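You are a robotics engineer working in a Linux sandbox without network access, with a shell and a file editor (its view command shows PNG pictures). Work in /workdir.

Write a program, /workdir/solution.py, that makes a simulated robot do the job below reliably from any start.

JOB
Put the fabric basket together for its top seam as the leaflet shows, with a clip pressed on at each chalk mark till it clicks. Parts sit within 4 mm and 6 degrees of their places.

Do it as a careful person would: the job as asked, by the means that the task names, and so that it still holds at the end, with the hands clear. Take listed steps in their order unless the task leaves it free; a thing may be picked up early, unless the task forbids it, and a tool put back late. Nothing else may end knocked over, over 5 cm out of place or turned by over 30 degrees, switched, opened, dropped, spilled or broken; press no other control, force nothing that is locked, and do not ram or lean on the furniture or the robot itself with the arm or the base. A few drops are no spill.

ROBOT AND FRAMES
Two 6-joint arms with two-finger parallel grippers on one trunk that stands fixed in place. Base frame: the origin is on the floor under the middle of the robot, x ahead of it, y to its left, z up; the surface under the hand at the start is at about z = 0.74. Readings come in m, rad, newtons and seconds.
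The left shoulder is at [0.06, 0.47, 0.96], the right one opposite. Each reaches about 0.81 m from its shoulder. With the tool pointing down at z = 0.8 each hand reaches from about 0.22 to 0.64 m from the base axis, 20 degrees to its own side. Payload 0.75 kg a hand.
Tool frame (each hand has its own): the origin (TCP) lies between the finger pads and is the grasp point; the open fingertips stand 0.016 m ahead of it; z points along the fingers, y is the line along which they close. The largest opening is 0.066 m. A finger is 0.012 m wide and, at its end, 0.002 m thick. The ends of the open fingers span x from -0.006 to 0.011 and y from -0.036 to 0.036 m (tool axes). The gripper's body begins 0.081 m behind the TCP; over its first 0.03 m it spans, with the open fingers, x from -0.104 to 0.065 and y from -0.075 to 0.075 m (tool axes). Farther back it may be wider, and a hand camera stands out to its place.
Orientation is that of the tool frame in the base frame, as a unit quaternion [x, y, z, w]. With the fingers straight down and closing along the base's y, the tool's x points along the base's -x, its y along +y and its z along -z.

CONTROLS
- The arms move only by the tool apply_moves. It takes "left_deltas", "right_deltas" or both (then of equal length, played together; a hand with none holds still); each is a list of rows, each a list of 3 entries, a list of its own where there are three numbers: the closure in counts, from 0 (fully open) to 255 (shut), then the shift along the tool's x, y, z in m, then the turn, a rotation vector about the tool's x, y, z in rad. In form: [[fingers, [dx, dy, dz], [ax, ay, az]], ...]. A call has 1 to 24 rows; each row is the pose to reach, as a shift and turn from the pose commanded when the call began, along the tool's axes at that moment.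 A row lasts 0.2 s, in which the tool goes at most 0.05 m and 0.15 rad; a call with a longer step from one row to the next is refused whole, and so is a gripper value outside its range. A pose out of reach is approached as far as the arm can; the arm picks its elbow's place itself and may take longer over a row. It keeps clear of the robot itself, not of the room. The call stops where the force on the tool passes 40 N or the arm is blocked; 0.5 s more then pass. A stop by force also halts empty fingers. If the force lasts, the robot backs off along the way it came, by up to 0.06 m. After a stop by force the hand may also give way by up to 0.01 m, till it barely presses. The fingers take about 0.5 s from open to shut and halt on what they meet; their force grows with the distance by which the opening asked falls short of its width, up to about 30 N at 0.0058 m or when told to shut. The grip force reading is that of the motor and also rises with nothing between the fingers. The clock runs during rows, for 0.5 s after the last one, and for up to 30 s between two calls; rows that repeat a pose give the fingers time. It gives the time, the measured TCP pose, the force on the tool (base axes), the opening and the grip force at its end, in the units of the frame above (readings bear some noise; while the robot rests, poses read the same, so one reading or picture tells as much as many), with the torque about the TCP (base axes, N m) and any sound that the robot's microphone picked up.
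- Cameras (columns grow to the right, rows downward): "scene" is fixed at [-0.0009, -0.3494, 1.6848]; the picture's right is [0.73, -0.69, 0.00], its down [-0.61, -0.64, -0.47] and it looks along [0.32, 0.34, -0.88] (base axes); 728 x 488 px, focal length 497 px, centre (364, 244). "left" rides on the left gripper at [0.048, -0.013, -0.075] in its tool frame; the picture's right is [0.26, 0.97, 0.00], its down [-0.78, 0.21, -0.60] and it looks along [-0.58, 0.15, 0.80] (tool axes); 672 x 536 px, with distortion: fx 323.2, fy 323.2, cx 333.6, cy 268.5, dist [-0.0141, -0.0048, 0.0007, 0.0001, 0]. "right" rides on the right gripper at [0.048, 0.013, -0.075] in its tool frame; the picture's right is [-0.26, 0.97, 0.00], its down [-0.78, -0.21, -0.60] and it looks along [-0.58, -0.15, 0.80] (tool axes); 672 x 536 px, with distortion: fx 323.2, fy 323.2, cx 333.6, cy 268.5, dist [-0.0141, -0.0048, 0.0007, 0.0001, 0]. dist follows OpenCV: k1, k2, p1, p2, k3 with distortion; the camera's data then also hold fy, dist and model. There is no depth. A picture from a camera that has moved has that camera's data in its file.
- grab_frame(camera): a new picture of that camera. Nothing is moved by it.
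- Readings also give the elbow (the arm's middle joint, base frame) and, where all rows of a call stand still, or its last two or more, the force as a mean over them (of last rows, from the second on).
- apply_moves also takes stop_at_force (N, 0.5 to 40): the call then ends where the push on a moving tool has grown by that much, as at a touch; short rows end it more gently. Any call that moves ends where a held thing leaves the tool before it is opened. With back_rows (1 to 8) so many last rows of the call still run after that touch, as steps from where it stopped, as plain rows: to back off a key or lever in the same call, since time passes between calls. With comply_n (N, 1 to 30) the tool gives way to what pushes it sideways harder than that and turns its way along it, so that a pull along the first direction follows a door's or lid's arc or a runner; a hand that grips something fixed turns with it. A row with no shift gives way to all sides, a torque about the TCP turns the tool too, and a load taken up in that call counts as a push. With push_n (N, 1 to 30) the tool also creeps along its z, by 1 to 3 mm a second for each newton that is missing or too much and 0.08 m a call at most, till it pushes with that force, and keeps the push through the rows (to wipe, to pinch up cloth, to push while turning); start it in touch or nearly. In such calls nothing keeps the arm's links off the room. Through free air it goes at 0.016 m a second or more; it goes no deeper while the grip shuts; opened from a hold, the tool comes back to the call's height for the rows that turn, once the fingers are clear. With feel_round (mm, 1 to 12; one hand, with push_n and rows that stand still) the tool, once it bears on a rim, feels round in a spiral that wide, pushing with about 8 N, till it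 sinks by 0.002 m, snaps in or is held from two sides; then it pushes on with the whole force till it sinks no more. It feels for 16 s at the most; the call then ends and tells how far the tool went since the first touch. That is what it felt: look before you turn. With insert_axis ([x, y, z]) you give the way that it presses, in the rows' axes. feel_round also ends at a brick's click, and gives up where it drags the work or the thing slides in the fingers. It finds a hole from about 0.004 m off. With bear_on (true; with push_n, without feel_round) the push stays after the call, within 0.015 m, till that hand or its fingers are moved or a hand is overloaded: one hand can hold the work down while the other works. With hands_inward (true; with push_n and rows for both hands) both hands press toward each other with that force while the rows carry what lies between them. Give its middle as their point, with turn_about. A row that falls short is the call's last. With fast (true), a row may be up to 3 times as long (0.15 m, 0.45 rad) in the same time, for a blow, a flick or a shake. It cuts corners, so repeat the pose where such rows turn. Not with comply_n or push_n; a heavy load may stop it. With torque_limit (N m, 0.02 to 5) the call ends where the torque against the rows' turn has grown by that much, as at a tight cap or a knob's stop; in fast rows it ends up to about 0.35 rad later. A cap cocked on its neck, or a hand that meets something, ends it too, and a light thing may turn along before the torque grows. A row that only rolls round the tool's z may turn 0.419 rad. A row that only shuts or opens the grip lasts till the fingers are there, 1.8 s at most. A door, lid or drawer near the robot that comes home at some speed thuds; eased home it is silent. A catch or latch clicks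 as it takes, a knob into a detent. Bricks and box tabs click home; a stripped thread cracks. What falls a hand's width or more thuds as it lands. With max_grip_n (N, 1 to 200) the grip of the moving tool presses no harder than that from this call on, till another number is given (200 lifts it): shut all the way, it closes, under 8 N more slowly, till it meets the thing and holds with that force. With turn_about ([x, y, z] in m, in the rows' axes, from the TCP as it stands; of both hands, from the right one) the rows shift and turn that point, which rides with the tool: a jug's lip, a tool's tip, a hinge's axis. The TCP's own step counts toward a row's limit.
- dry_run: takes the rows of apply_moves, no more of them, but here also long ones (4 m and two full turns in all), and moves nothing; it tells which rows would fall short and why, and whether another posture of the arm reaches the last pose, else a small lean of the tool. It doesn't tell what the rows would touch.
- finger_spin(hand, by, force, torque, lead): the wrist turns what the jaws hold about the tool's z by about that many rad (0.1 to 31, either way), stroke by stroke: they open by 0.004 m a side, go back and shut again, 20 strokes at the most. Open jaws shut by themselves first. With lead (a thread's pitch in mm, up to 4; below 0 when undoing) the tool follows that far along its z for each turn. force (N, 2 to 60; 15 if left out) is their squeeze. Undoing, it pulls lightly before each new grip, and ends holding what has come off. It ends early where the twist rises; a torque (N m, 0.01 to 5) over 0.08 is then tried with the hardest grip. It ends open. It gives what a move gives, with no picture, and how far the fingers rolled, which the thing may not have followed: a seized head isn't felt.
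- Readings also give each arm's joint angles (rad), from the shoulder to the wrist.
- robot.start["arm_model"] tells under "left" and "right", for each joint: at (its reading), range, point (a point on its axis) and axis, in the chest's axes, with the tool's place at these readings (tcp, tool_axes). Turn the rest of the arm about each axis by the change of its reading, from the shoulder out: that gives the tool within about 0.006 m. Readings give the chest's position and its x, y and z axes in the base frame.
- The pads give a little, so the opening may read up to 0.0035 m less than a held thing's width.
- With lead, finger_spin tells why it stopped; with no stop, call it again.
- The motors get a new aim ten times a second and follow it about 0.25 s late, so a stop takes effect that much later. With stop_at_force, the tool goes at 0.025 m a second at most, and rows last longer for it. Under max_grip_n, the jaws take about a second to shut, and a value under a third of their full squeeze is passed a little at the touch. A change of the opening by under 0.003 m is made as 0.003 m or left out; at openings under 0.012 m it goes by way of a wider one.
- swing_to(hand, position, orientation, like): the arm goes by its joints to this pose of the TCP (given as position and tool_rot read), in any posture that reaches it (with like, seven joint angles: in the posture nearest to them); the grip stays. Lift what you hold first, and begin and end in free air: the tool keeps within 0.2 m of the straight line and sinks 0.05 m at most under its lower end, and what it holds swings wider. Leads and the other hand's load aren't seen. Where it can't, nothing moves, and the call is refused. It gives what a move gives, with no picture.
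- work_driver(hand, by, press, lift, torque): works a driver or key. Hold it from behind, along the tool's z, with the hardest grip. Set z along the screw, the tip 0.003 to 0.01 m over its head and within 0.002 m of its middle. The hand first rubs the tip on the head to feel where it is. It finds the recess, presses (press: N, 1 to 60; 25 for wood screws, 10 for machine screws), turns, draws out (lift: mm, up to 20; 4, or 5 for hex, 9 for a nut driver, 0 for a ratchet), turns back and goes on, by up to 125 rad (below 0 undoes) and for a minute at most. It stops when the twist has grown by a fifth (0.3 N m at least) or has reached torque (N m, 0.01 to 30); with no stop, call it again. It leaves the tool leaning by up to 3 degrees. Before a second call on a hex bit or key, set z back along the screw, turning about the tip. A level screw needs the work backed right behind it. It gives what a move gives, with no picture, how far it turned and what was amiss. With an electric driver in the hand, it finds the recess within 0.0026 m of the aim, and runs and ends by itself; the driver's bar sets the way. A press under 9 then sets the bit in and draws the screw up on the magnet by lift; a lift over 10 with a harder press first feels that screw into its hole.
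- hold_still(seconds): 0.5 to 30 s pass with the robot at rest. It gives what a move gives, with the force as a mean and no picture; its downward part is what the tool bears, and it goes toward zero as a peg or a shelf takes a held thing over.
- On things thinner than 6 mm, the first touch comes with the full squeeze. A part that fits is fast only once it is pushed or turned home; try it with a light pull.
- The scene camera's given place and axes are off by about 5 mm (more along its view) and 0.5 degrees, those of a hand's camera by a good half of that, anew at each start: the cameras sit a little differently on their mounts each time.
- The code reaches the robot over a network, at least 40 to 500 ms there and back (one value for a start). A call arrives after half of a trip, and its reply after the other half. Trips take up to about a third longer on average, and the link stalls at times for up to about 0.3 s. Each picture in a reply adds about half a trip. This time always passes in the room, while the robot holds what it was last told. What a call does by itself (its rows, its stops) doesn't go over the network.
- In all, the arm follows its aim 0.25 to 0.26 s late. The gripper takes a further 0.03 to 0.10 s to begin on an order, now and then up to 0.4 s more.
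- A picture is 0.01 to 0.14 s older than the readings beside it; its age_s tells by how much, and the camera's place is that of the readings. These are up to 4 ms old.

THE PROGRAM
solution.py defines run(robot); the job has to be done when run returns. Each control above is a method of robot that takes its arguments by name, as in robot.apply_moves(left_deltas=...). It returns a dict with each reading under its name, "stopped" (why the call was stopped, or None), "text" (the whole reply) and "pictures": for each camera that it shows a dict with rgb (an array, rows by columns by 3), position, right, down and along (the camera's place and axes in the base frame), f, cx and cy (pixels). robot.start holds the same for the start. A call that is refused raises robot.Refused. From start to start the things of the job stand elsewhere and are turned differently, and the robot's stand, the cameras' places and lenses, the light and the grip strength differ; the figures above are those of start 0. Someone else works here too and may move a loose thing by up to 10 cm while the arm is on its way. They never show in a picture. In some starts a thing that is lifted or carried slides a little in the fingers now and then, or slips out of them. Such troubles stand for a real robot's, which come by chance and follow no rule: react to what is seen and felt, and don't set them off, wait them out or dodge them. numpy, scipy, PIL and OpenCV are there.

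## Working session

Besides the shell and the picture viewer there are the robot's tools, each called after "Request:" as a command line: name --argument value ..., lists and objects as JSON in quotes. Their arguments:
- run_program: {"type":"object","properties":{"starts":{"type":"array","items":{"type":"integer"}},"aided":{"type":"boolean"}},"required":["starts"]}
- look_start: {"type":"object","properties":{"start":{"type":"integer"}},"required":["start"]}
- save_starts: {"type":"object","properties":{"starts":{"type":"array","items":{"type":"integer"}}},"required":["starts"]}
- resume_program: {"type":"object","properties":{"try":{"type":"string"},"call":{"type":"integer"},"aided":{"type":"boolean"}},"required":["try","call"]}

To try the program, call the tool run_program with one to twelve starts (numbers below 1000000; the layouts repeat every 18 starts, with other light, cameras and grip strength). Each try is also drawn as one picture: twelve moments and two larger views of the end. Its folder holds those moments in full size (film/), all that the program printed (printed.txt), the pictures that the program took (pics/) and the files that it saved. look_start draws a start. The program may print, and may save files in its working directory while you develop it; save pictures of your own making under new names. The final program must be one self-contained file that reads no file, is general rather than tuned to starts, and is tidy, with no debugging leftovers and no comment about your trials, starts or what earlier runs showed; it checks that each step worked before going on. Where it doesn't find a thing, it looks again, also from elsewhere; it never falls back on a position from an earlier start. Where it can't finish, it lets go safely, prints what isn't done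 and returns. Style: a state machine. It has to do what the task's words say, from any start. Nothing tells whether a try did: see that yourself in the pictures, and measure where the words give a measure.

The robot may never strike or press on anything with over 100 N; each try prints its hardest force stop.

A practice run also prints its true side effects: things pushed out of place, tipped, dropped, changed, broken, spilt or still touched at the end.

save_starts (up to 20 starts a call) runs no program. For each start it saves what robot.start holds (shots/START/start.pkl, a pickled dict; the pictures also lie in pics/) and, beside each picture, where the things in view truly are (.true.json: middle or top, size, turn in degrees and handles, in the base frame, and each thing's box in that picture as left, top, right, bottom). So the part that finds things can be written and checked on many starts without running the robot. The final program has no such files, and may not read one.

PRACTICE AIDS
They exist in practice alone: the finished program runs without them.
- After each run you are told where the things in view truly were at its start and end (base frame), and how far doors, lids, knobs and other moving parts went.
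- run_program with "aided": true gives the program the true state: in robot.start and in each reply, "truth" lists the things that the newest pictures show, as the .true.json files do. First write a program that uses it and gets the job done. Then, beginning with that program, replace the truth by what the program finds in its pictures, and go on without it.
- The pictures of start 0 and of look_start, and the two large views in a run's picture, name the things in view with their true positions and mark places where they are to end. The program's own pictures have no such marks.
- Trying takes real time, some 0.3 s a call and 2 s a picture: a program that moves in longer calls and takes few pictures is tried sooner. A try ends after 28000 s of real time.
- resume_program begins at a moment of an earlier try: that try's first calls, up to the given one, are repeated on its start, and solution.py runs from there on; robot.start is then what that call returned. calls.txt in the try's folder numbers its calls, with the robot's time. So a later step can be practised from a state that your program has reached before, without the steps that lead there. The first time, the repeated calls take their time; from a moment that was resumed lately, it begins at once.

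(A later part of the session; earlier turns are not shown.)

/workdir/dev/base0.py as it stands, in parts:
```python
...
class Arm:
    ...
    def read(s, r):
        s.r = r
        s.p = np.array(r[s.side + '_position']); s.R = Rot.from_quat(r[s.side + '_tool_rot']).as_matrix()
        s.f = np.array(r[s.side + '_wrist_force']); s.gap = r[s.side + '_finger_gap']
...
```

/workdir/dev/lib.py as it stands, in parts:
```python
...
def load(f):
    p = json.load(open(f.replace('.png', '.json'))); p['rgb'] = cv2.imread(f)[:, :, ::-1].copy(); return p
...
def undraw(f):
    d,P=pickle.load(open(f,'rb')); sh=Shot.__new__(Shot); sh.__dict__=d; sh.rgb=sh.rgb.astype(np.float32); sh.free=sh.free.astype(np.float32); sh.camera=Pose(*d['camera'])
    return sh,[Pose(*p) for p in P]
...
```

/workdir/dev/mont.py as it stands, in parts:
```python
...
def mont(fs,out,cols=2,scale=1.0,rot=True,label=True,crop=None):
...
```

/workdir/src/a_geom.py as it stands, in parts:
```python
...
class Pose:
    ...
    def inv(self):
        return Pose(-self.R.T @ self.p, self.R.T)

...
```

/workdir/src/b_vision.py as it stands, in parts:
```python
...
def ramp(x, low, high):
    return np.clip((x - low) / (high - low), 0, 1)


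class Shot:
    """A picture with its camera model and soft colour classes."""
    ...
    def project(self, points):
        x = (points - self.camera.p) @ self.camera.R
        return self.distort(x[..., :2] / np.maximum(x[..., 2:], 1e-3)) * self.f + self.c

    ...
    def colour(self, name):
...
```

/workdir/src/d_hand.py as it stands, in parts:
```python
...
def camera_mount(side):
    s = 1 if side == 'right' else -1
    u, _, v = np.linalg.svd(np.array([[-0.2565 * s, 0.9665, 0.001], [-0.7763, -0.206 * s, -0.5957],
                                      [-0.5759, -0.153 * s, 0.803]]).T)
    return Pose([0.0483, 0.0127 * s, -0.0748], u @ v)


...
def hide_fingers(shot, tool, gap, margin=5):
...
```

Request:
run_program --starts '[1,2,4,5,6,7,8,9,11,12,13,15]'

```text
start 1: the program ran to its end; ended at 30 s after 15 calls; force stops 0; side effects: none; picture: runs/013_start1/film.png
truly, at the start (base frame, m): basket shell middle [0.415, 0.081, 0.79], turned -77.0 degrees; striped lining middle [0.517, 0.458, 0.796], turned 120.0 degrees; base pad middle [0.334, 0.374, 0.765], turned -89.0 degrees; long stiffener middle [0.523, -0.148, 0.794], turned -90.0 degrees; short stiffener middle [0.522, -0.3, 0.777], turned -90.0 degrees; basket handle middle [0.419, -0.138, 0.8], turned -90.0 degrees; long stiffener middle [0.473, -0.148, 0.794], turned -90.0 degrees; short stiffener middle [0.472, -0.3, 0.777], turned -90.0 degrees; basket handle middle [0.419, -0.282, 0.8], turned -90.0 degrees; binding clip middle [0.391, -0.085, 0.764], turned 34.0 degrees; binding clip middle [0.359, -0.18, 0.769], turned -90.0 degrees; binding clip middle [0.359, -0.24, 0.769], turned -90.0 degrees; binding clip middle [0.386, -0.314, 0.764], turned 15.0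 degrees; binding clip middle [0.338, -0.126, 0.764], turned -26.0 degrees; binding clip middle [0.317, -0.21, 0.764], turned -76.0 degrees; binding clip middle [0.299, -0.24, 0.769], turned -90.0 degrees
truly, at the end (base frame, m): basket shell middle [0.415, 0.081, 0.79], turned -77.0 degrees; striped lining middle [0.517, 0.458, 0.796], turned 120.0 degrees; base pad middle [0.334, 0.374, 0.765], turned -89.0 degrees; long stiffener middle [0.523, -0.148, 0.794], turned -90.0 degrees; short stiffener middle [0.522, -0.3, 0.777], turned -90.0 degrees; basket handle middle [0.419, -0.138, 0.8], turned -90.0 degrees; long stiffener middle [0.473, -0.148, 0.794], turned -90.0 degrees; short stiffener middle [0.472, -0.3, 0.777], turned -90.0 degrees; basket handle middle [0.419, -0.282, 0.8], turned -90.0 degrees; binding clip middle [0.391, -0.085, 0.764], turned 34.0 degrees; binding clip middle [0.359, -0.18, 0.769], turned -90.0 degrees; binding clip middle [0.359, -0.24, 0.769], turned -90.0 degrees; binding clip middle [0.386, -0.314, 0.764], turned 15.0 degrees; binding clip middle [0.338, -0.126, 0.764], turned -26.0 degrees; binding clip middle [0.317, -0.21, 0.764], turned -76.0 degrees; binding clip middle [0.299, -0.24, 0.769], turned -90.0 degrees
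4 [0.2 0.1 1.4 0.6 1.3 1.1]
5 [0.  0.  0.  0.4 0.5 0.4]

start 2: the program ran to its end; ended at 26 s after 15 calls; force stops 0; side effects: none; picture: runs/013_start2/film.png
truly, at the start (base frame, m): basket shell middle [0.48, 0.038, 0.79], turned -73.0 degrees; striped lining middle [0.566, 0.418, 0.796], turned 138.0 degrees; base pad middle [0.379, 0.324, 0.765], turned -88.0 degrees; long stiffener middle [0.573, -0.198, 0.794], turned -90.0 degrees; short stiffener middle [0.572, -0.35, 0.777], turned -90.0 degrees; basket handle middle [0.469, -0.188, 0.8], turned -90.0 degrees; long stiffener middle [0.523, -0.198, 0.794], turned -90.0 degrees; short stiffener middle [0.522, -0.35, 0.777], turned -90.0 degrees; basket handle middle [0.469, -0.332, 0.8], turned -90.0 degrees; binding clip middle [0.38, -0.143, 0.764], turned -95.0 degrees; binding clip middle [0.409, -0.23, 0.769], turned -90.0 degrees; binding clip middle [0.409, -0.29, 0.769], turned -90.0 degrees; binding clip middle [0.375, -0.361, 0.764], turned 151.0 degrees; binding clip middle [0.322, -0.127, 0.764], turned 158.0 degrees; binding clip middle [0.319, -0.228, 0.764], turned -168.0 degrees; binding clip middle [0.292, -0.294, 0.749], turned -92.0 degrees
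truly, at the end (base frame, m): basket shell middle [0.48, 0.038, 0.79], turned -73.0 degrees; striped lining middle [0.566, 0.418, 0.796], turned 138.0 degrees; base pad middle [0.379, 0.324, 0.765], turned -88.0 degrees; long stiffener middle [0.573, -0.198, 0.794], turned -90.0 degrees; short stiffener middle [0.572, -0.35, 0.777], turned -90.0 degrees; basket handle middle [0.469, -0.188, 0.8], turned -90.0 degrees; long stiffener middle [0.523, -0.198, 0.794], turned -90.0 degrees; short stiffener middle [0.522, -0.35, 0.777], turned -90.0 degrees; basket handle middle [0.469, -0.332, 0.8], turned -90.0 degrees; binding clip middle [0.38, -0.143, 0.764], turned -95.0 degrees; binding clip middle [0.409, -0.23, 0.769], turned -90.0 degrees; binding clip middle [0.409, -0.29, 0.769], turned -90.0 degrees; binding clip middle [0.375, -0.361, 0.764], turned 151.0 degrees; binding clip middle [0.322, -0.127, 0.764], turned 158.0 degrees; binding clip middle [0.319, -0.228, 0.764], turned -168.0 degrees; binding clip middle [0.292, -0.294, 0.749], turned -92.0 degrees
4 [0.  0.  0.  0.1 0.2 0.3]
5 [0.  0.  0.  0.3 0.3 0.1]

start 4: the program ran to its end; ended at 30 s after 15 calls; force stops 0; side effects: none; picture: runs/013_start4/film.png
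truly, at the start (base frame, m): basket shell middle [0.496, 0.075, 0.79], turned -76.0 degrees; striped lining middle [0.571, 0.364, 0.796], turned -93.0 degrees; base pad middle [0.422, 0.372, 0.765], turned -93.0 degrees; long stiffener middle [0.623, -0.148, 0.794], turned -90.0 degrees; short stiffener middle [0.622, -0.3, 0.777], turned -90.0 degrees; basket handle middle [0.519, -0.138, 0.8], turned -90.0 degrees; long stiffener middle [0.573, -0.148, 0.794], turned -90.0 degrees; short stiffener middle [0.572, -0.3, 0.777], turned -90.0 degrees; basket handle middle [0.519, -0.282, 0.8], turned -90.0 degrees; binding clip middle [0.46, -0.078, 0.764], turned -126.0 degrees; binding clip middle [0.459, -0.18, 0.769], turned -90.0 degrees; binding clip middle [0.459, -0.24, 0.769], turned -90.0 degrees; binding clip middle [0.439, -0.27, 0.764], turned -6.0 degrees; binding clip middle [0.333, -0.074, 0.756], turned -166.0 degrees; binding clip middle [0.419, -0.15, 0.764], turned 92.0 degrees; binding clip middle [0.376, -0.198, 0.764], turned -93.0 degrees
truly, at the end (base frame, m): basket shell middle [0.496, 0.075, 0.79], turned -76.0 degrees; striped lining middle [0.571, 0.364, 0.796], turned -93.0 degrees; base pad middle [0.422, 0.372, 0.765], turned -93.0 degrees; long stiffener middle [0.623, -0.148, 0.794], turned -90.0 degrees; short stiffener middle [0.622, -0.3, 0.777], turned -90.0 degrees; basket handle middle [0.519, -0.138, 0.8], turned -90.0 degrees; long stiffener middle [0.573, -0.148, 0.794], turned -90.0 degrees; short stiffener middle [0.572, -0.3, 0.777], turned -90.0 degrees; basket handle middle [0.519, -0.282, 0.8], turned -90.0 degrees; binding clip middle [0.46, -0.078, 0.764], turned -126.0 degrees; binding clip middle [0.459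, -0.18, 0.769], turned -90.0 degrees; binding clip middle [0.459, -0.24, 0.769], turned -90.0 degrees; binding clip middle [0.439, -0.27, 0.764], turned -6.0 degrees; binding clip middle [0.333, -0.074, 0.756], turned -166.0 degrees; binding clip middle [0.419, -0.15, 0.764], turned 92.0 degrees; binding clip middle [0.376, -0.198, 0.764], turned -93.0 degrees
4 [0.  0.  0.1 0.2 0.3 0.4]
5 [0.  0.  0.1 0.3 0.6 0.2]

start 5: the program ran to its end; ended at 26 s after 15 calls; force stops 0; side effects: none; picture: runs/013_start5/film.png
truly, at the start (base frame, m): basket shell middle [0.488, 0.072, 0.79], turned -96.0 degrees; striped lining middle [0.579, 0.353, 0.796], turned -70.0 degrees; base pad middle [0.415, 0.352, 0.765], turned -89.0 degrees; long stiffener middle [0.623, -0.148, 0.794], turned -90.0 degrees; short stiffener middle [0.622, -0.3, 0.777], turned -90.0 degrees; basket handle middle [0.519, -0.138, 0.8], turned -90.0 degrees; long stiffener middle [0.573, -0.148, 0.794], turned -90.0 degrees; short stiffener middle [0.572, -0.3, 0.777], turned -90.0 degrees; basket handle middle [0.519, -0.282, 0.8], turned -90.0 degrees; binding clip middle [0.419, -0.041, 0.749], turned -8.0 degrees; binding clip middle [0.415, -0.158, 0.764], turned 161.0 degrees; binding clip middle [0.459, -0.24, 0.769], turned -90.0 degrees; binding clip middle [0.4, -0.346, 0.764], turned 162.0 degrees; binding clip middle [0.344, -0.044, 0.756], turned -108.0 degrees; binding clip middle [0.339, -0.182, 0.756], turned 92.0 degrees; binding clip middle [0.38, -0.206, 0.764], turned -1.0 degrees
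truly, at the end (base frame, m): basket shell middle [0.488, 0.072, 0.79], turned -96.0 degrees; striped lining middle [0.579, 0.353, 0.796], turned -70.0 degrees; base pad middle [0.415, 0.352, 0.765], turned -89.0 degrees; long stiffener middle [0.623, -0.148, 0.794], turned -90.0 degrees; short stiffener middle [0.622, -0.3, 0.777], turned -90.0 degrees; basket handle middle [0.519, -0.138, 0.8], turned -90.0 degrees; long stiffener middle [0.573, -0.148, 0.794], turned -90.0 degrees; short stiffener middle [0.572, -0.3, 0.777], turned -90.0 degrees; basket handle middle [0.519, -0.282, 0.8], turned -90.0 degrees; binding clip middle [0.419, -0.041, 0.749], turned -8.0 degrees; binding clip middle [0.415, -0.158, 0.764], turned 161.0 degrees; binding clip middle [0.459, -0.24, 0.769], turned -90.0 degrees; binding clip middle [0.4, -0.346, 0.764], turned 162.0 degrees; binding clip middle [0.344, -0.044, 0.756], turned -108.0 degrees; binding clip middle [0.339, -0.182, 0.756], turned 92.0 degrees; binding clip middle [0.38, -0.206, 0.764], turned -1.0 degrees
4 [0.  0.  0.1 0.4 0.4 0.1]
5 [0.  0.1 0.  0.2 0.3 0.8]

start 6: the program ran to its end; ended at 33 s after 15 calls; force stops 0; side effects: none; picture: runs/013_start6/film.png
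truly, at the start (base frame, m): basket shell middle [0.507, 0.08, 0.79], turned -90.0 degrees; striped lining middle [0.583, 0.353, 0.796], turned -88.0 degrees; base pad middle [0.415, 0.32, 0.765], turned -88.0 degrees; long stiffener middle [0.623, -0.148, 0.794], turned -90.0 degrees; short stiffener middle [0.622, -0.3, 0.777], turned -90.0 degrees; basket handle middle [0.519, -0.138, 0.8], turned -90.0 degrees; long stiffener middle [0.573, -0.148, 0.794], turned -90.0 degrees; short stiffener middle [0.572, -0.3, 0.777], turned -90.0 degrees; basket handle middle [0.519, -0.282, 0.8], turned -90.0 degrees; binding clip middle [0.51, -0.043, 0.756], turned -77.0 degrees; binding clip middle [0.48, -0.132, 0.764], turned -98.0 degrees; binding clip middle [0.459, -0.24, 0.769], turned -90.0 degrees; binding clip middle [0.436, -0.31, 0.764], turned 20.0 degrees; binding clip middle [0.43, -0.019, 0.748], turned 3.0 degrees; binding clip middle [0.343, -0.172, 0.749], turned -60.0 degrees; binding clip middle [0.366, -0.219, 0.764], turned 135.0 degrees
truly, at the end (base frame, m): basket shell middle [0.507, 0.08, 0.79], turned -90.0 degrees; striped lining middle [0.583, 0.353, 0.796], turned -88.0 degrees; base pad middle [0.415, 0.32, 0.765], turned -88.0 degrees; long stiffener middle [0.623, -0.148, 0.794], turned -90.0 degrees; short stiffener middle [0.622, -0.3, 0.777], turned -90.0 degrees; basket handle middle [0.519, -0.138, 0.8], turned -90.0 degrees; long stiffener middle [0.573, -0.148, 0.794], turned -90.0 degrees; short stiffener middle [0.572, -0.3, 0.777], turned -90.0 degrees; basket handle middle [0.519, -0.282, 0.8], turned -90.0 degrees; binding clip middle [0.51, -0.043, 0.756], turned -77.0 degrees; binding clip middle [0.48, -0.132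, 0.764], turned -98.0 degrees; binding clip middle [0.459, -0.24, 0.769], turned -90.0 degrees; binding clip middle [0.436, -0.31, 0.764], turned 20.0 degrees; binding clip middle [0.43, -0.019, 0.748], turned 3.0 degrees; binding clip middle [0.343, -0.172, 0.749], turned -60.0 degrees; binding clip middle [0.366, -0.219, 0.764], turned 135.0 degrees
4 [0.  0.  0.1 0.3 0.4 0.6]
5 [0.  0.  0.1 0.4 0.8 0.3]

start 7: the program ran to its end; ended at 26 s after 15 calls; force stops 0; side effects: none; picture: runs/013_start7/film.png
truly, at the start (base frame, m): basket shell middle [0.428, 0.07, 0.79], turned -85.0 degrees; striped lining middle [0.475, 0.358, 0.796], turned -97.0 degrees; base pad middle [0.326, 0.375, 0.765], turned -97.0 degrees; long stiffener middle [0.523, -0.148, 0.794], turned -90.0 degrees; short stiffener middle [0.522, -0.3, 0.777], turned -90.0 degrees; basket handle middle [0.419, -0.138, 0.8], turned -90.0 degrees; long stiffener middle [0.473, -0.148, 0.794], turned -90.0 degrees; short stiffener middle [0.472, -0.3, 0.777], turned -90.0 degrees; basket handle middle [0.419, -0.282, 0.8], turned -90.0 degrees; binding clip middle [0.359, -0.12, 0.769], turned -90.0 degrees; binding clip middle [0.338, -0.159, 0.764], turned -159.0 degrees; binding clip middle [0.359, -0.24, 0.769], turned -90.0 degrees; binding clip middle [0.327, -0.346, 0.764], turned -47.0 degrees; binding clip middle [0.299, -0.12, 0.769], turned -90.0 degrees; binding clip middle [0.277, -0.205, 0.764], turned 118.0 degrees; binding clip middle [0.299, -0.24, 0.769], turned -90.0 degrees
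truly, at the end (base frame, m): basket shell middle [0.428, 0.07, 0.79], turned -85.0 degrees; striped lining middle [0.475, 0.358, 0.796], turned -97.0 degrees; base pad middle [0.326, 0.375, 0.765], turned -97.0 degrees; long stiffener middle [0.523, -0.148, 0.794], turned -90.0 degrees; short stiffener middle [0.522, -0.3, 0.777], turned -90.0 degrees; basket handle middle [0.419, -0.138, 0.8], turned -90.0 degrees; long stiffener middle [0.473, -0.148, 0.794], turned -90.0 degrees; short stiffener middle [0.472, -0.3, 0.777], turned -90.0 degrees; basket handle middle [0.419, -0.282, 0.8], turned -90.0 degrees; binding clip middle [0.359, -0.12, 0.769], turned -90.0 degrees; binding clip middle [0.338, -0.159, 0.764], turned -159.0 degrees; binding clip middle [0.359, -0.24, 0.769], turned -90.0 degrees; binding clip middle [0.327, -0.346, 0.764], turned -47.0 degrees; binding clip middle [0.299, -0.12, 0.769], turned -90.0 degrees; binding clip middle [0.277, -0.205, 0.764], turned 118.0 degrees; binding clip middle [0.299, -0.24, 0.769], turned -90.0 degrees
3 [0.  0.  0.  0.5 0.1 0.1]
5 [0.  0.  0.1 0.2 0.3 0.3]

start 8: the program ran to its end; ended at 27 s after 15 calls; force stops 0; side effects: none; picture: runs/013_start8/film.png
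truly, at the start (base frame, m): basket shell middle [0.435, 0.094, 0.79], turned -72.0 degrees; striped lining middle [0.519, 0.454, 0.796], turned 77.0 degrees; base pad middle [0.331, 0.37, 0.765], turned -90.0 degrees; long stiffener middle [0.521, -0.148, 0.794], turned -90.0 degrees; short stiffener middle [0.522, -0.3, 0.777], turned -90.0 degrees; basket handle middle [0.419, -0.138, 0.8], turned -90.0 degrees; long stiffener middle [0.471, -0.148, 0.794], turned -90.0 degrees; short stiffener middle [0.472, -0.3, 0.777], turned -90.0 degrees; basket handle middle [0.419, -0.282, 0.8], turned -90.0 degrees; binding clip middle [0.379, -0.068, 0.764], turned 139.0 degrees; binding clip middle [0.343, -0.174, 0.764], turned 75.0 degrees; binding clip middle [0.359, -0.24, 0.769], turned -90.0 degrees; binding clip middle [0.393, -0.342, 0.764], turned 18.0 degrees; binding clip middle [0.248, -0.077, 0.756], turned -175.0 degrees; binding clip middle [0.282, -0.139, 0.764], turned -35.0 degrees; binding clip middle [0.282, -0.3, 0.764], turned -69.0 degrees
truly, at the end (base frame, m): basket shell middle [0.435, 0.094, 0.79], turned -72.0 degrees; striped lining middle [0.519, 0.454, 0.796], turned 77.0 degrees; base pad middle [0.331, 0.37, 0.765], turned -90.0 degrees; long stiffener middle [0.521, -0.148, 0.794], turned -90.0 degrees; short stiffener middle [0.522, -0.3, 0.777], turned -90.0 degrees; basket handle middle [0.419, -0.138, 0.8], turned -90.0 degrees; long stiffener middle [0.471, -0.148, 0.794], turned -90.0 degrees; short stiffener middle [0.472, -0.3, 0.777], turned -90.0 degrees; basket handle middle [0.419, -0.282, 0.8], turned -90.0 degrees; binding clip middle [0.379, -0.068, 0.764], turned 139.0 degrees; binding clip middle [0.343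, -0.174, 0.764], turned 75.0 degrees; binding clip middle [0.359, -0.24, 0.769], turned -90.0 degrees; binding clip middle [0.393, -0.342, 0.764], turned 18.0 degrees; binding clip middle [0.248, -0.077, 0.756], turned -175.0 degrees; binding clip middle [0.282, -0.139, 0.764], turned -35.0 degrees; binding clip middle [0.282, -0.3, 0.764], turned -69.0 degrees
4 [0.  0.  0.  0.2 0.5 0.1]
5 [0.  0.  0.1 0.3 0.5 0.4]

start 9: the program ran to its end; ended at 26 s after 15 calls; force stops 0; side effects: none; picture: runs/013_start9/film.png
truly, at the start (base frame, m): basket shell middle [0.463, 0.027, 0.79], turned -116.0 degrees; striped lining middle [0.518, 0.317, 0.796], turned -95.0 degrees; base pad middle [0.369, 0.329, 0.765], turned -95.0 degrees; long stiffener middle [0.573, -0.198, 0.794], turned -90.0 degrees; short stiffener middle [0.572, -0.35, 0.777], turned -90.0 degrees; basket handle middle [0.469, -0.188, 0.8], turned -90.0 degrees; long stiffener middle [0.523, -0.198, 0.794], turned -90.0 degrees; short stiffener middle [0.522, -0.35, 0.777], turned -90.0 degrees; basket handle middle [0.469, -0.332, 0.8], turned -90.0 degrees; binding clip middle [0.443, -0.162, 0.764], turned 172.0 degrees; binding clip middle [0.39, -0.253, 0.764], turned -162.0 degrees; binding clip middle [0.409, -0.29, 0.769], turned -90.0 degrees; binding clip middle [0.394, -0.359, 0.764], turned -43.0 degrees; binding clip middle [0.291, -0.162, 0.756], turned -22.0 degrees; binding clip middle [0.299, -0.273, 0.756], turned 156.0 degrees; binding clip middle [0.368, -0.319, 0.764], turned -168.0 degrees
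truly, at the end (base frame, m): basket shell middle [0.463, 0.027, 0.79], turned -116.0 degrees; striped lining middle [0.518, 0.317, 0.796], turned -95.0 degrees; base pad middle [0.369, 0.329, 0.765], turned -95.0 degrees; long stiffener middle [0.573, -0.198, 0.794], turned -90.0 degrees; short stiffener middle [0.572, -0.35, 0.777], turned -90.0 degrees; basket handle middle [0.469, -0.188, 0.8], turned -90.0 degrees; long stiffener middle [0.523, -0.198, 0.794], turned -90.0 degrees; short stiffener middle [0.522, -0.35, 0.777], turned -90.0 degrees; basket handle middle [0.469, -0.332, 0.8], turned -90.0 degrees; binding clip middle [0.443, -0.162, 0.764], turned 172.0 degrees; binding clip middle [0.39, -0.253, 0.764], turned -162.0 degrees; binding clip middle [0.409, -0.29, 0.769], turned -90.0 degrees; binding clip middle [0.394, -0.359, 0.764], turned -43.0 degrees; binding clip middle [0.291, -0.162, 0.756], turned -22.0 degrees; binding clip middle [0.299, -0.273, 0.756], turned 156.0 degrees; binding clip middle [0.368, -0.319, 0.764], turned -168.0 degrees
4 [0.  0.  0.1 0.1 0.6 0.5]
5 [0.  0.  0.  0.2 0.4 0.5]

start 11: the program ran to its end; ended at 27 s after 15 calls; force stops 0; side effects: none; picture: runs/013_start11/film.png
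truly, at the start (base frame, m): basket shell middle [0.435, 0.081, 0.79], turned -88.0 degrees; striped lining middle [0.471, 0.411, 0.796], turned -95.0 degrees; base pad middle [0.319, 0.368, 0.765], turned -90.0 degrees; long stiffener middle [0.523, -0.148, 0.794], turned -90.0 degrees; short stiffener middle [0.522, -0.3, 0.777], turned -90.0 degrees; basket handle middle [0.419, -0.138, 0.8], turned -90.0 degrees; long stiffener middle [0.473, -0.148, 0.794], turned -90.0 degrees; short stiffener middle [0.472, -0.3, 0.777], turned -90.0 degrees; basket handle middle [0.419, -0.282, 0.8], turned -90.0 degrees; binding clip middle [0.393, -0.052, 0.756], turned -82.0 degrees; binding clip middle [0.334, -0.207, 0.764], turned 109.0 degrees; binding clip middle [0.359, -0.24, 0.769], turned -90.0 degrees; binding clip middle [0.314, -0.275, 0.764], turned -136.0 degrees; binding clip middle [0.268, -0.043, 0.756], turned 0.0 degrees; binding clip middle [0.283, -0.175, 0.764], turned 117.0 degrees; binding clip middle [0.278, -0.237, 0.764], turned 10.0 degrees
truly, at the end (base frame, m): basket shell middle [0.435, 0.081, 0.79], turned -88.0 degrees; striped lining middle [0.471, 0.411, 0.796], turned -95.0 degrees; base pad middle [0.319, 0.368, 0.765], turned -90.0 degrees; long stiffener middle [0.523, -0.148, 0.794], turned -90.0 degrees; short stiffener middle [0.522, -0.3, 0.777], turned -90.0 degrees; basket handle middle [0.419, -0.138, 0.8], turned -90.0 degrees; long stiffener middle [0.473, -0.148, 0.794], turned -90.0 degrees; short stiffener middle [0.472, -0.3, 0.777], turned -90.0 degrees; basket handle middle [0.419, -0.282, 0.8], turned -90.0 degrees; binding clip middle [0.393, -0.052, 0.756], turned -82.0 degrees; binding clip middle [0.334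, -0.207, 0.764], turned 109.0 degrees; binding clip middle [0.359, -0.24, 0.769], turned -90.0 degrees; binding clip middle [0.314, -0.275, 0.764], turned -136.0 degrees; binding clip middle [0.268, -0.043, 0.756], turned 0.0 degrees; binding clip middle [0.283, -0.175, 0.764], turned 117.0 degrees; binding clip middle [0.278, -0.237, 0.764], turned 10.0 degrees
4 [0.2 0.2 1.6 0.3 1.2 1.8]
5 [0.  0.  0.1 0.1 0.2 0.2]

start 12: the program ran to its end; ended at 31 s after 15 calls; force stops 0; side effects: none; picture: runs/013_start12/film.png
truly, at the start (base frame, m): basket shell middle [0.411, 0.062, 0.79], turned -94.0 degrees; striped lining middle [0.495, 0.444, 0.796], turned 87.0 degrees; base pad middle [0.325, 0.384, 0.765], turned -100.0 degrees; long stiffener middle [0.523, -0.148, 0.794], turned -90.0 degrees; short stiffener middle [0.522, -0.3, 0.777], turned -90.0 degrees; basket handle middle [0.419, -0.138, 0.8], turned -90.0 degrees; long stiffener middle [0.473, -0.148, 0.794], turned -90.0 degrees; short stiffener middle [0.472, -0.3, 0.777], turned -90.0 degrees; basket handle middle [0.419, -0.282, 0.8], turned -90.0 degrees; binding clip middle [0.443, -0.075, 0.764], turned -93.0 degrees; binding clip middle [0.359, -0.18, 0.769], turned -90.0 degrees; binding clip middle [0.359, -0.24, 0.769], turned -90.0 degrees; binding clip middle [0.386, -0.335, 0.764], turned -76.0 degrees; binding clip middle [0.222, -0.019, 0.749], turned -137.0 degrees; binding clip middle [0.283, -0.154, 0.764], turned -50.0 degrees; binding clip middle [0.325, -0.216, 0.764], turned 61.0 degrees
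truly, at the end (base frame, m): basket shell middle [0.411, 0.062, 0.79], turned -94.0 degrees; striped lining middle [0.495, 0.444, 0.796], turned 87.0 degrees; base pad middle [0.325, 0.384, 0.765], turned -100.0 degrees; long stiffener middle [0.523, -0.148, 0.794], turned -90.0 degrees; short stiffener middle [0.522, -0.3, 0.777], turned -90.0 degrees; basket handle middle [0.419, -0.138, 0.8], turned -90.0 degrees; long stiffener middle [0.473, -0.148, 0.794], turned -90.0 degrees; short stiffener middle [0.472, -0.3, 0.777], turned -90.0 degrees; basket handle middle [0.419, -0.282, 0.8], turned -90.0 degrees; binding clip middle [0.443, -0.075, 0.764], turned -93.0 degrees; binding clip middle [0.359, -0.18, 0.769], turned -90.0 degrees; binding clip middle [0.359, -0.24, 0.769], turned -90.0 degrees; binding clip middle [0.386, -0.335, 0.764], turned -76.0 degrees; binding clip middle [0.222, -0.019, 0.749], turned -137.0 degrees; binding clip middle [0.283, -0.154, 0.764], turned -50.0 degrees; binding clip middle [0.325, -0.216, 0.764], turned 61.0 degrees
4 [0.1 0.  0.1 0.5 0.8 0.8]
5 [0.  0.  0.  0.4 0.4 0.4]

start 13: the program ran to its end; ended at 30 s after 15 calls; force stops 0; side effects: none; picture: runs/013_start13/film.png
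truly, at the start (base frame, m): basket shell middle [0.445, 0.053, 0.79], turned -98.0 degrees; striped lining middle [0.557, 0.411, 0.796], turned 9.0 degrees; base pad middle [0.373, 0.385, 0.765], turned -96.0 degrees; long stiffener middle [0.573, -0.198, 0.794], turned -90.0 degrees; short stiffener middle [0.572, -0.35, 0.777], turned -90.0 degrees; basket handle middle [0.469, -0.188, 0.8], turned -90.0 degrees; long stiffener middle [0.523, -0.198, 0.794], turned -90.0 degrees; short stiffener middle [0.522, -0.35, 0.777], turned -90.0 degrees; basket handle middle [0.469, -0.332, 0.8], turned -90.0 degrees; binding clip middle [0.372, -0.136, 0.764], turned 142.0 degrees; binding clip middle [0.436, -0.202, 0.764], turned -77.0 degrees; binding clip middle [0.409, -0.29, 0.769], turned -90.0 degrees; binding clip middle [0.349, -0.443, 0.747], turned -76.0 degrees; binding clip middle [0.328, -0.127, 0.764], turned -141.0 degrees; binding clip middle [0.325, -0.242, 0.764], turned 32.0 degrees; binding clip middle [0.288, -0.312, 0.749], turned -86.0 degrees
truly, at the end (base frame, m): basket shell middle [0.445, 0.053, 0.79], turned -98.0 degrees; striped lining middle [0.557, 0.411, 0.796], turned 9.0 degrees; base pad middle [0.373, 0.385, 0.765], turned -96.0 degrees; long stiffener middle [0.573, -0.198, 0.794], turned -90.0 degrees; short stiffener middle [0.572, -0.35, 0.777], turned -90.0 degrees; basket handle middle [0.469, -0.188, 0.8], turned -90.0 degrees; long stiffener middle [0.523, -0.198, 0.794], turned -90.0 degrees; short stiffener middle [0.522, -0.35, 0.777], turned -90.0 degrees; basket handle middle [0.469, -0.332, 0.8], turned -90.0 degrees; binding clip middle [0.372, -0.136, 0.764], turned 142.0 degrees; binding clip middle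 [0.436, -0.202, 0.764], turned -77.0 degrees; binding clip middle [0.409, -0.29, 0.769], turned -90.0 degrees; binding clip middle [0.349, -0.443, 0.747], turned -76.0 degrees; binding clip middle [0.328, -0.127, 0.764], turned -141.0 degrees; binding clip middle [0.325, -0.242, 0.764], turned 32.0 degrees; binding clip middle [0.288, -0.312, 0.749], turned -86.0 degrees
4 [0.  0.  0.  0.1 0.3 0.5]
5 [0.  0.1 0.  0.2 0.2 0.7]

start 15: the program ran to its end; ended at 31 s after 15 calls; force stops 0; side effects: none; picture: runs/013_start15/film.png
truly, at the start (base frame, m): basket shell middle [0.437, 0.062, 0.79], turned -99.0 degrees; striped lining middle [0.485, 0.391, 0.796], turned -91.0 degrees; base pad middle [0.317, 0.343, 0.765], turned 108.0 degrees; long stiffener middle [0.523, -0.148, 0.794], turned -90.0 degrees; short stiffener middle [0.522, -0.3, 0.777], turned -90.0 degrees; basket handle middle [0.419, -0.138, 0.8], turned -90.0 degrees; long stiffener middle [0.473, -0.148, 0.794], turned -90.0 degrees; short stiffener middle [0.472, -0.3, 0.777], turned -90.0 degrees; basket handle middle [0.419, -0.282, 0.8], turned -90.0 degrees; binding clip middle [0.347, -0.031, 0.756], turned 130.0 degrees; binding clip middle [0.342, -0.139, 0.764], turned 77.0 degrees; binding clip middle [0.359, -0.24, 0.769], turned -90.0 degrees; binding clip middle [0.392, -0.294, 0.764], turned -153.0 degrees; binding clip middle [0.238, -0.062, 0.756], turned 3.0 degrees; binding clip middle [0.236, -0.134, 0.756], turned 114.0 degrees; binding clip middle [0.283, -0.183, 0.764], turned -125.0 degrees
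truly, at the end (base frame, m): basket shell middle [0.437, 0.062, 0.79], turned -99.0 degrees; striped lining middle [0.485, 0.391, 0.796], turned -91.0 degrees; base pad middle [0.317, 0.343, 0.765], turned 108.0 degrees; long stiffener middle [0.523, -0.148, 0.794], turned -90.0 degrees; short stiffener middle [0.522, -0.3, 0.777], turned -90.0 degrees; basket handle middle [0.419, -0.138, 0.8], turned -90.0 degrees; long stiffener middle [0.473, -0.148, 0.794], turned -90.0 degrees; short stiffener middle [0.472, -0.3, 0.777], turned -90.0 degrees; basket handle middle [0.419, -0.282, 0.8], turned -90.0 degrees; binding clip middle [0.347, -0.031, 0.756], turned 130.0 degrees; binding clip middle [0.342, -0.139, 0.764], turned 77.0 degrees; binding clip middle [0.359, -0.24, 0.769], turned -90.0 degrees; binding clip middle [0.392, -0.294, 0.764], turned -153.0 degrees; binding clip middle [0.238, -0.062, 0.756], turned 3.0 degrees; binding clip middle [0.236, -0.134, 0.756], turned 114.0 degrees; binding clip middle [0.283, -0.183, 0.764], turned -125.0 degrees
4 [0.2 0.  1.6 0.9 0.3 0.8]
5 [0.  0.1 0.  0.5 0.6 0.4]
```

```bash
cd /workdir; cat > dev/t24.py <<'E'
exec(open('/workdir/dev/lib.py').read())
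ims=[]
for s in (1,7,8,15):
    for n in ('001_right','002_right','005_left','006_left'):
        sh,_=undraw(f'runs/013_start{s}/d{n}.pkl'); im=sh.rgb[:,:,::-1].astype(np.uint8).copy(); ims.append(im)
        if n=='006_left':
            m=np.dstack([sh.colour('teal'),sh.colour('green'),sh.colour('red')])*255*sh.free[...,None]; ims.append(m.astype(np.uint8))
mont(ims,'v/a.png',5,0.5)
E
python dev/t24.py
```

```text
(no output)
```

View /workdir/v/a.png

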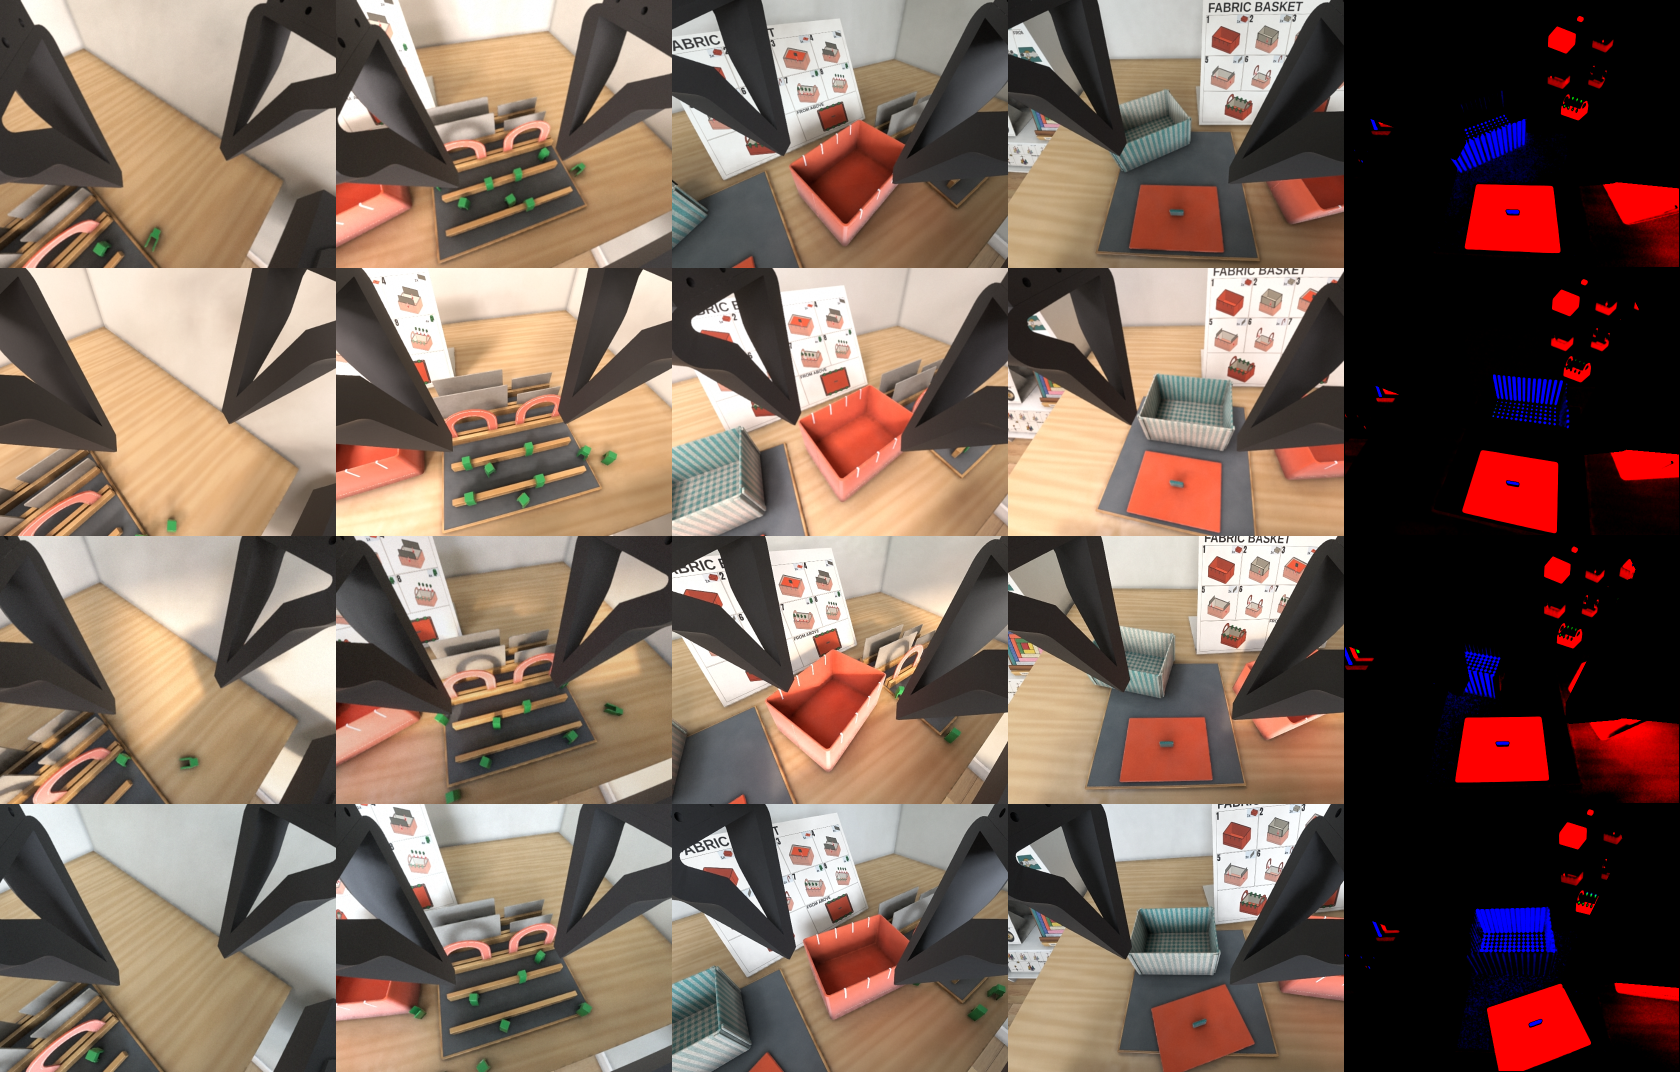

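```bash
cd /workdir; cat > dev/t25.py <<'E'
exec(open('/workdir/dev/lib.py').read())
ST=(1,2,4,5,6,7,8,9,11,12,13,15)
for s in ST:
    o=[]
    for side,n,pt in (('right','001_right',(0.5,-0.52,0.74)),('left','006_left',None)):
        sh=Shot(load(f'runs/013_start{s}/pics/000_{side}.png')); tool=sh.read*camera_mount(side).inv(); hide_fingers(sh,tool,0.066,0)
        m=cv2.erode(1-sh.free,np.ones((15,15)))>0.5
        f=np.median(sh.rgb[m],0); o.append(f"{side} fing {f[1]:.0f} {f[0]/f[1]:.2f} {f[2]/f[1]:.2f}")
        sh,_=undraw(f'runs/013_start{s}/d{n}.pkl'); m=cv2.erode(1-sh.free,np.ones((21,21)))>0.5; f=np.median(sh.rgb[m],0); o.append(f"| {f[1]:.0f} {f[0]/f[1]:.2f} {f[2]/f[1]:.2f}")
        if pt:
            u=sh.project(np.array(pt)).astype(int); f=sh.rgb[u[1]-15:u[1]+15,u[0]-15:u[0]+15].mean((0,1)); o.append(f"table {f[1]:.0f} {f[0]/f[1]:.2f} {f[2]/f[1]:.2f} ")
    print(s,*o)
def stripes(sh):
    L=np.log(cv2.GaussianBlur(sh.rgb[...,0],(0,0),0.8)+15)
    g=np.hypot(cv2.Sobel(L,-1,1,0),cv2.Sobel(L,-1,0,1))/8
    m=cv2.medianBlur(np.clip(g*3000,0,255).astype(np.uint8),11).astype(np.float32)/3000
    r,gg,b=cv2.split(cv2.GaussianBlur(sh.rgb,(0,0),2))
    return ramp(m,0.01,0.022)*ramp((r-b)/(gg+8),0.33,0.2)
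ims=[]
for s in ST[:10]:
    for n in ('006_left','007_left'):
        sh,_=undraw(f'runs/013_start{s}/d{n}.pkl'); m=np.dstack([sh.colour('teal'),stripes(sh),sh.colour('red')])*255*sh.free[...,None]; ims.append(m.astype(np.uint8))
mont(ims,'v/a.png',5,0.42)
E
python dev/t25.py
```

```text
1 right fing 63 1.11 0.95 | 50 1.10 0.94 table 164 1.25 0.72  left fing 42 1.05 0.98 | 35 1.03 0.94
2 right fing 43 1.07 0.93 | 38 1.08 0.89 table 146 1.20 0.73  left fing 49 1.12 0.96 | 54 1.13 0.94
4 right fing 51 1.16 0.94 | 56 1.12 0.93 table 199 1.25 0.74  left fing 57 1.09 0.98 | 47 1.06 0.96
5 right fing 57 1.05 0.96 | 54 1.06 0.96 table 183 1.19 0.75  left fing 46 1.04 0.98 | 43 1.07 0.95
6 right fing 43 1.00 0.98 | 39 1.03 0.95 table 146 1.17 0.75  left fing 42 1.00 1.00 | 35 1.00 0.97
7 right fing 58 1.16 0.91 | 55 1.15 0.91 table 196 1.25 0.73  left fing 37 1.14 0.95 | 46 1.13 0.91
8 right fing 55 1.07 1.00 | 50 1.06 0.96 table 209 1.20 0.74  left fing 51 1.10 0.96 | 42 1.10 0.93
9 right fing 48 1.06 0.98 | 46 1.07 0.96 table 164 1.20 0.76  left fing 43 1.09 0.95 | 35 1.11 0.91
11 right fing 68 1.01 0.97 | 56 1.02 0.96 table 192 1.16 0.76  left fing 47 1.15 0.94 | 43 1.12 0.91
12 right fing 53 1.06 1.00 | 46 1.04 0.98 table 162 1.17 0.77  left fing 46 1.02 1.00 | 50 1.00 0.98
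13 right fing 57 0.96 1.04 | 51 0.96 1.04 table 171 1.12 0.80  left fing 40 1.02 1.02 | 38 1.00 1.00
15 right fing 64 0.98 1.03 | 49 0.98 1.00 table 166 1.14 0.78  left fing 42 1.02 1.02 | 39 1.00 0.97
```

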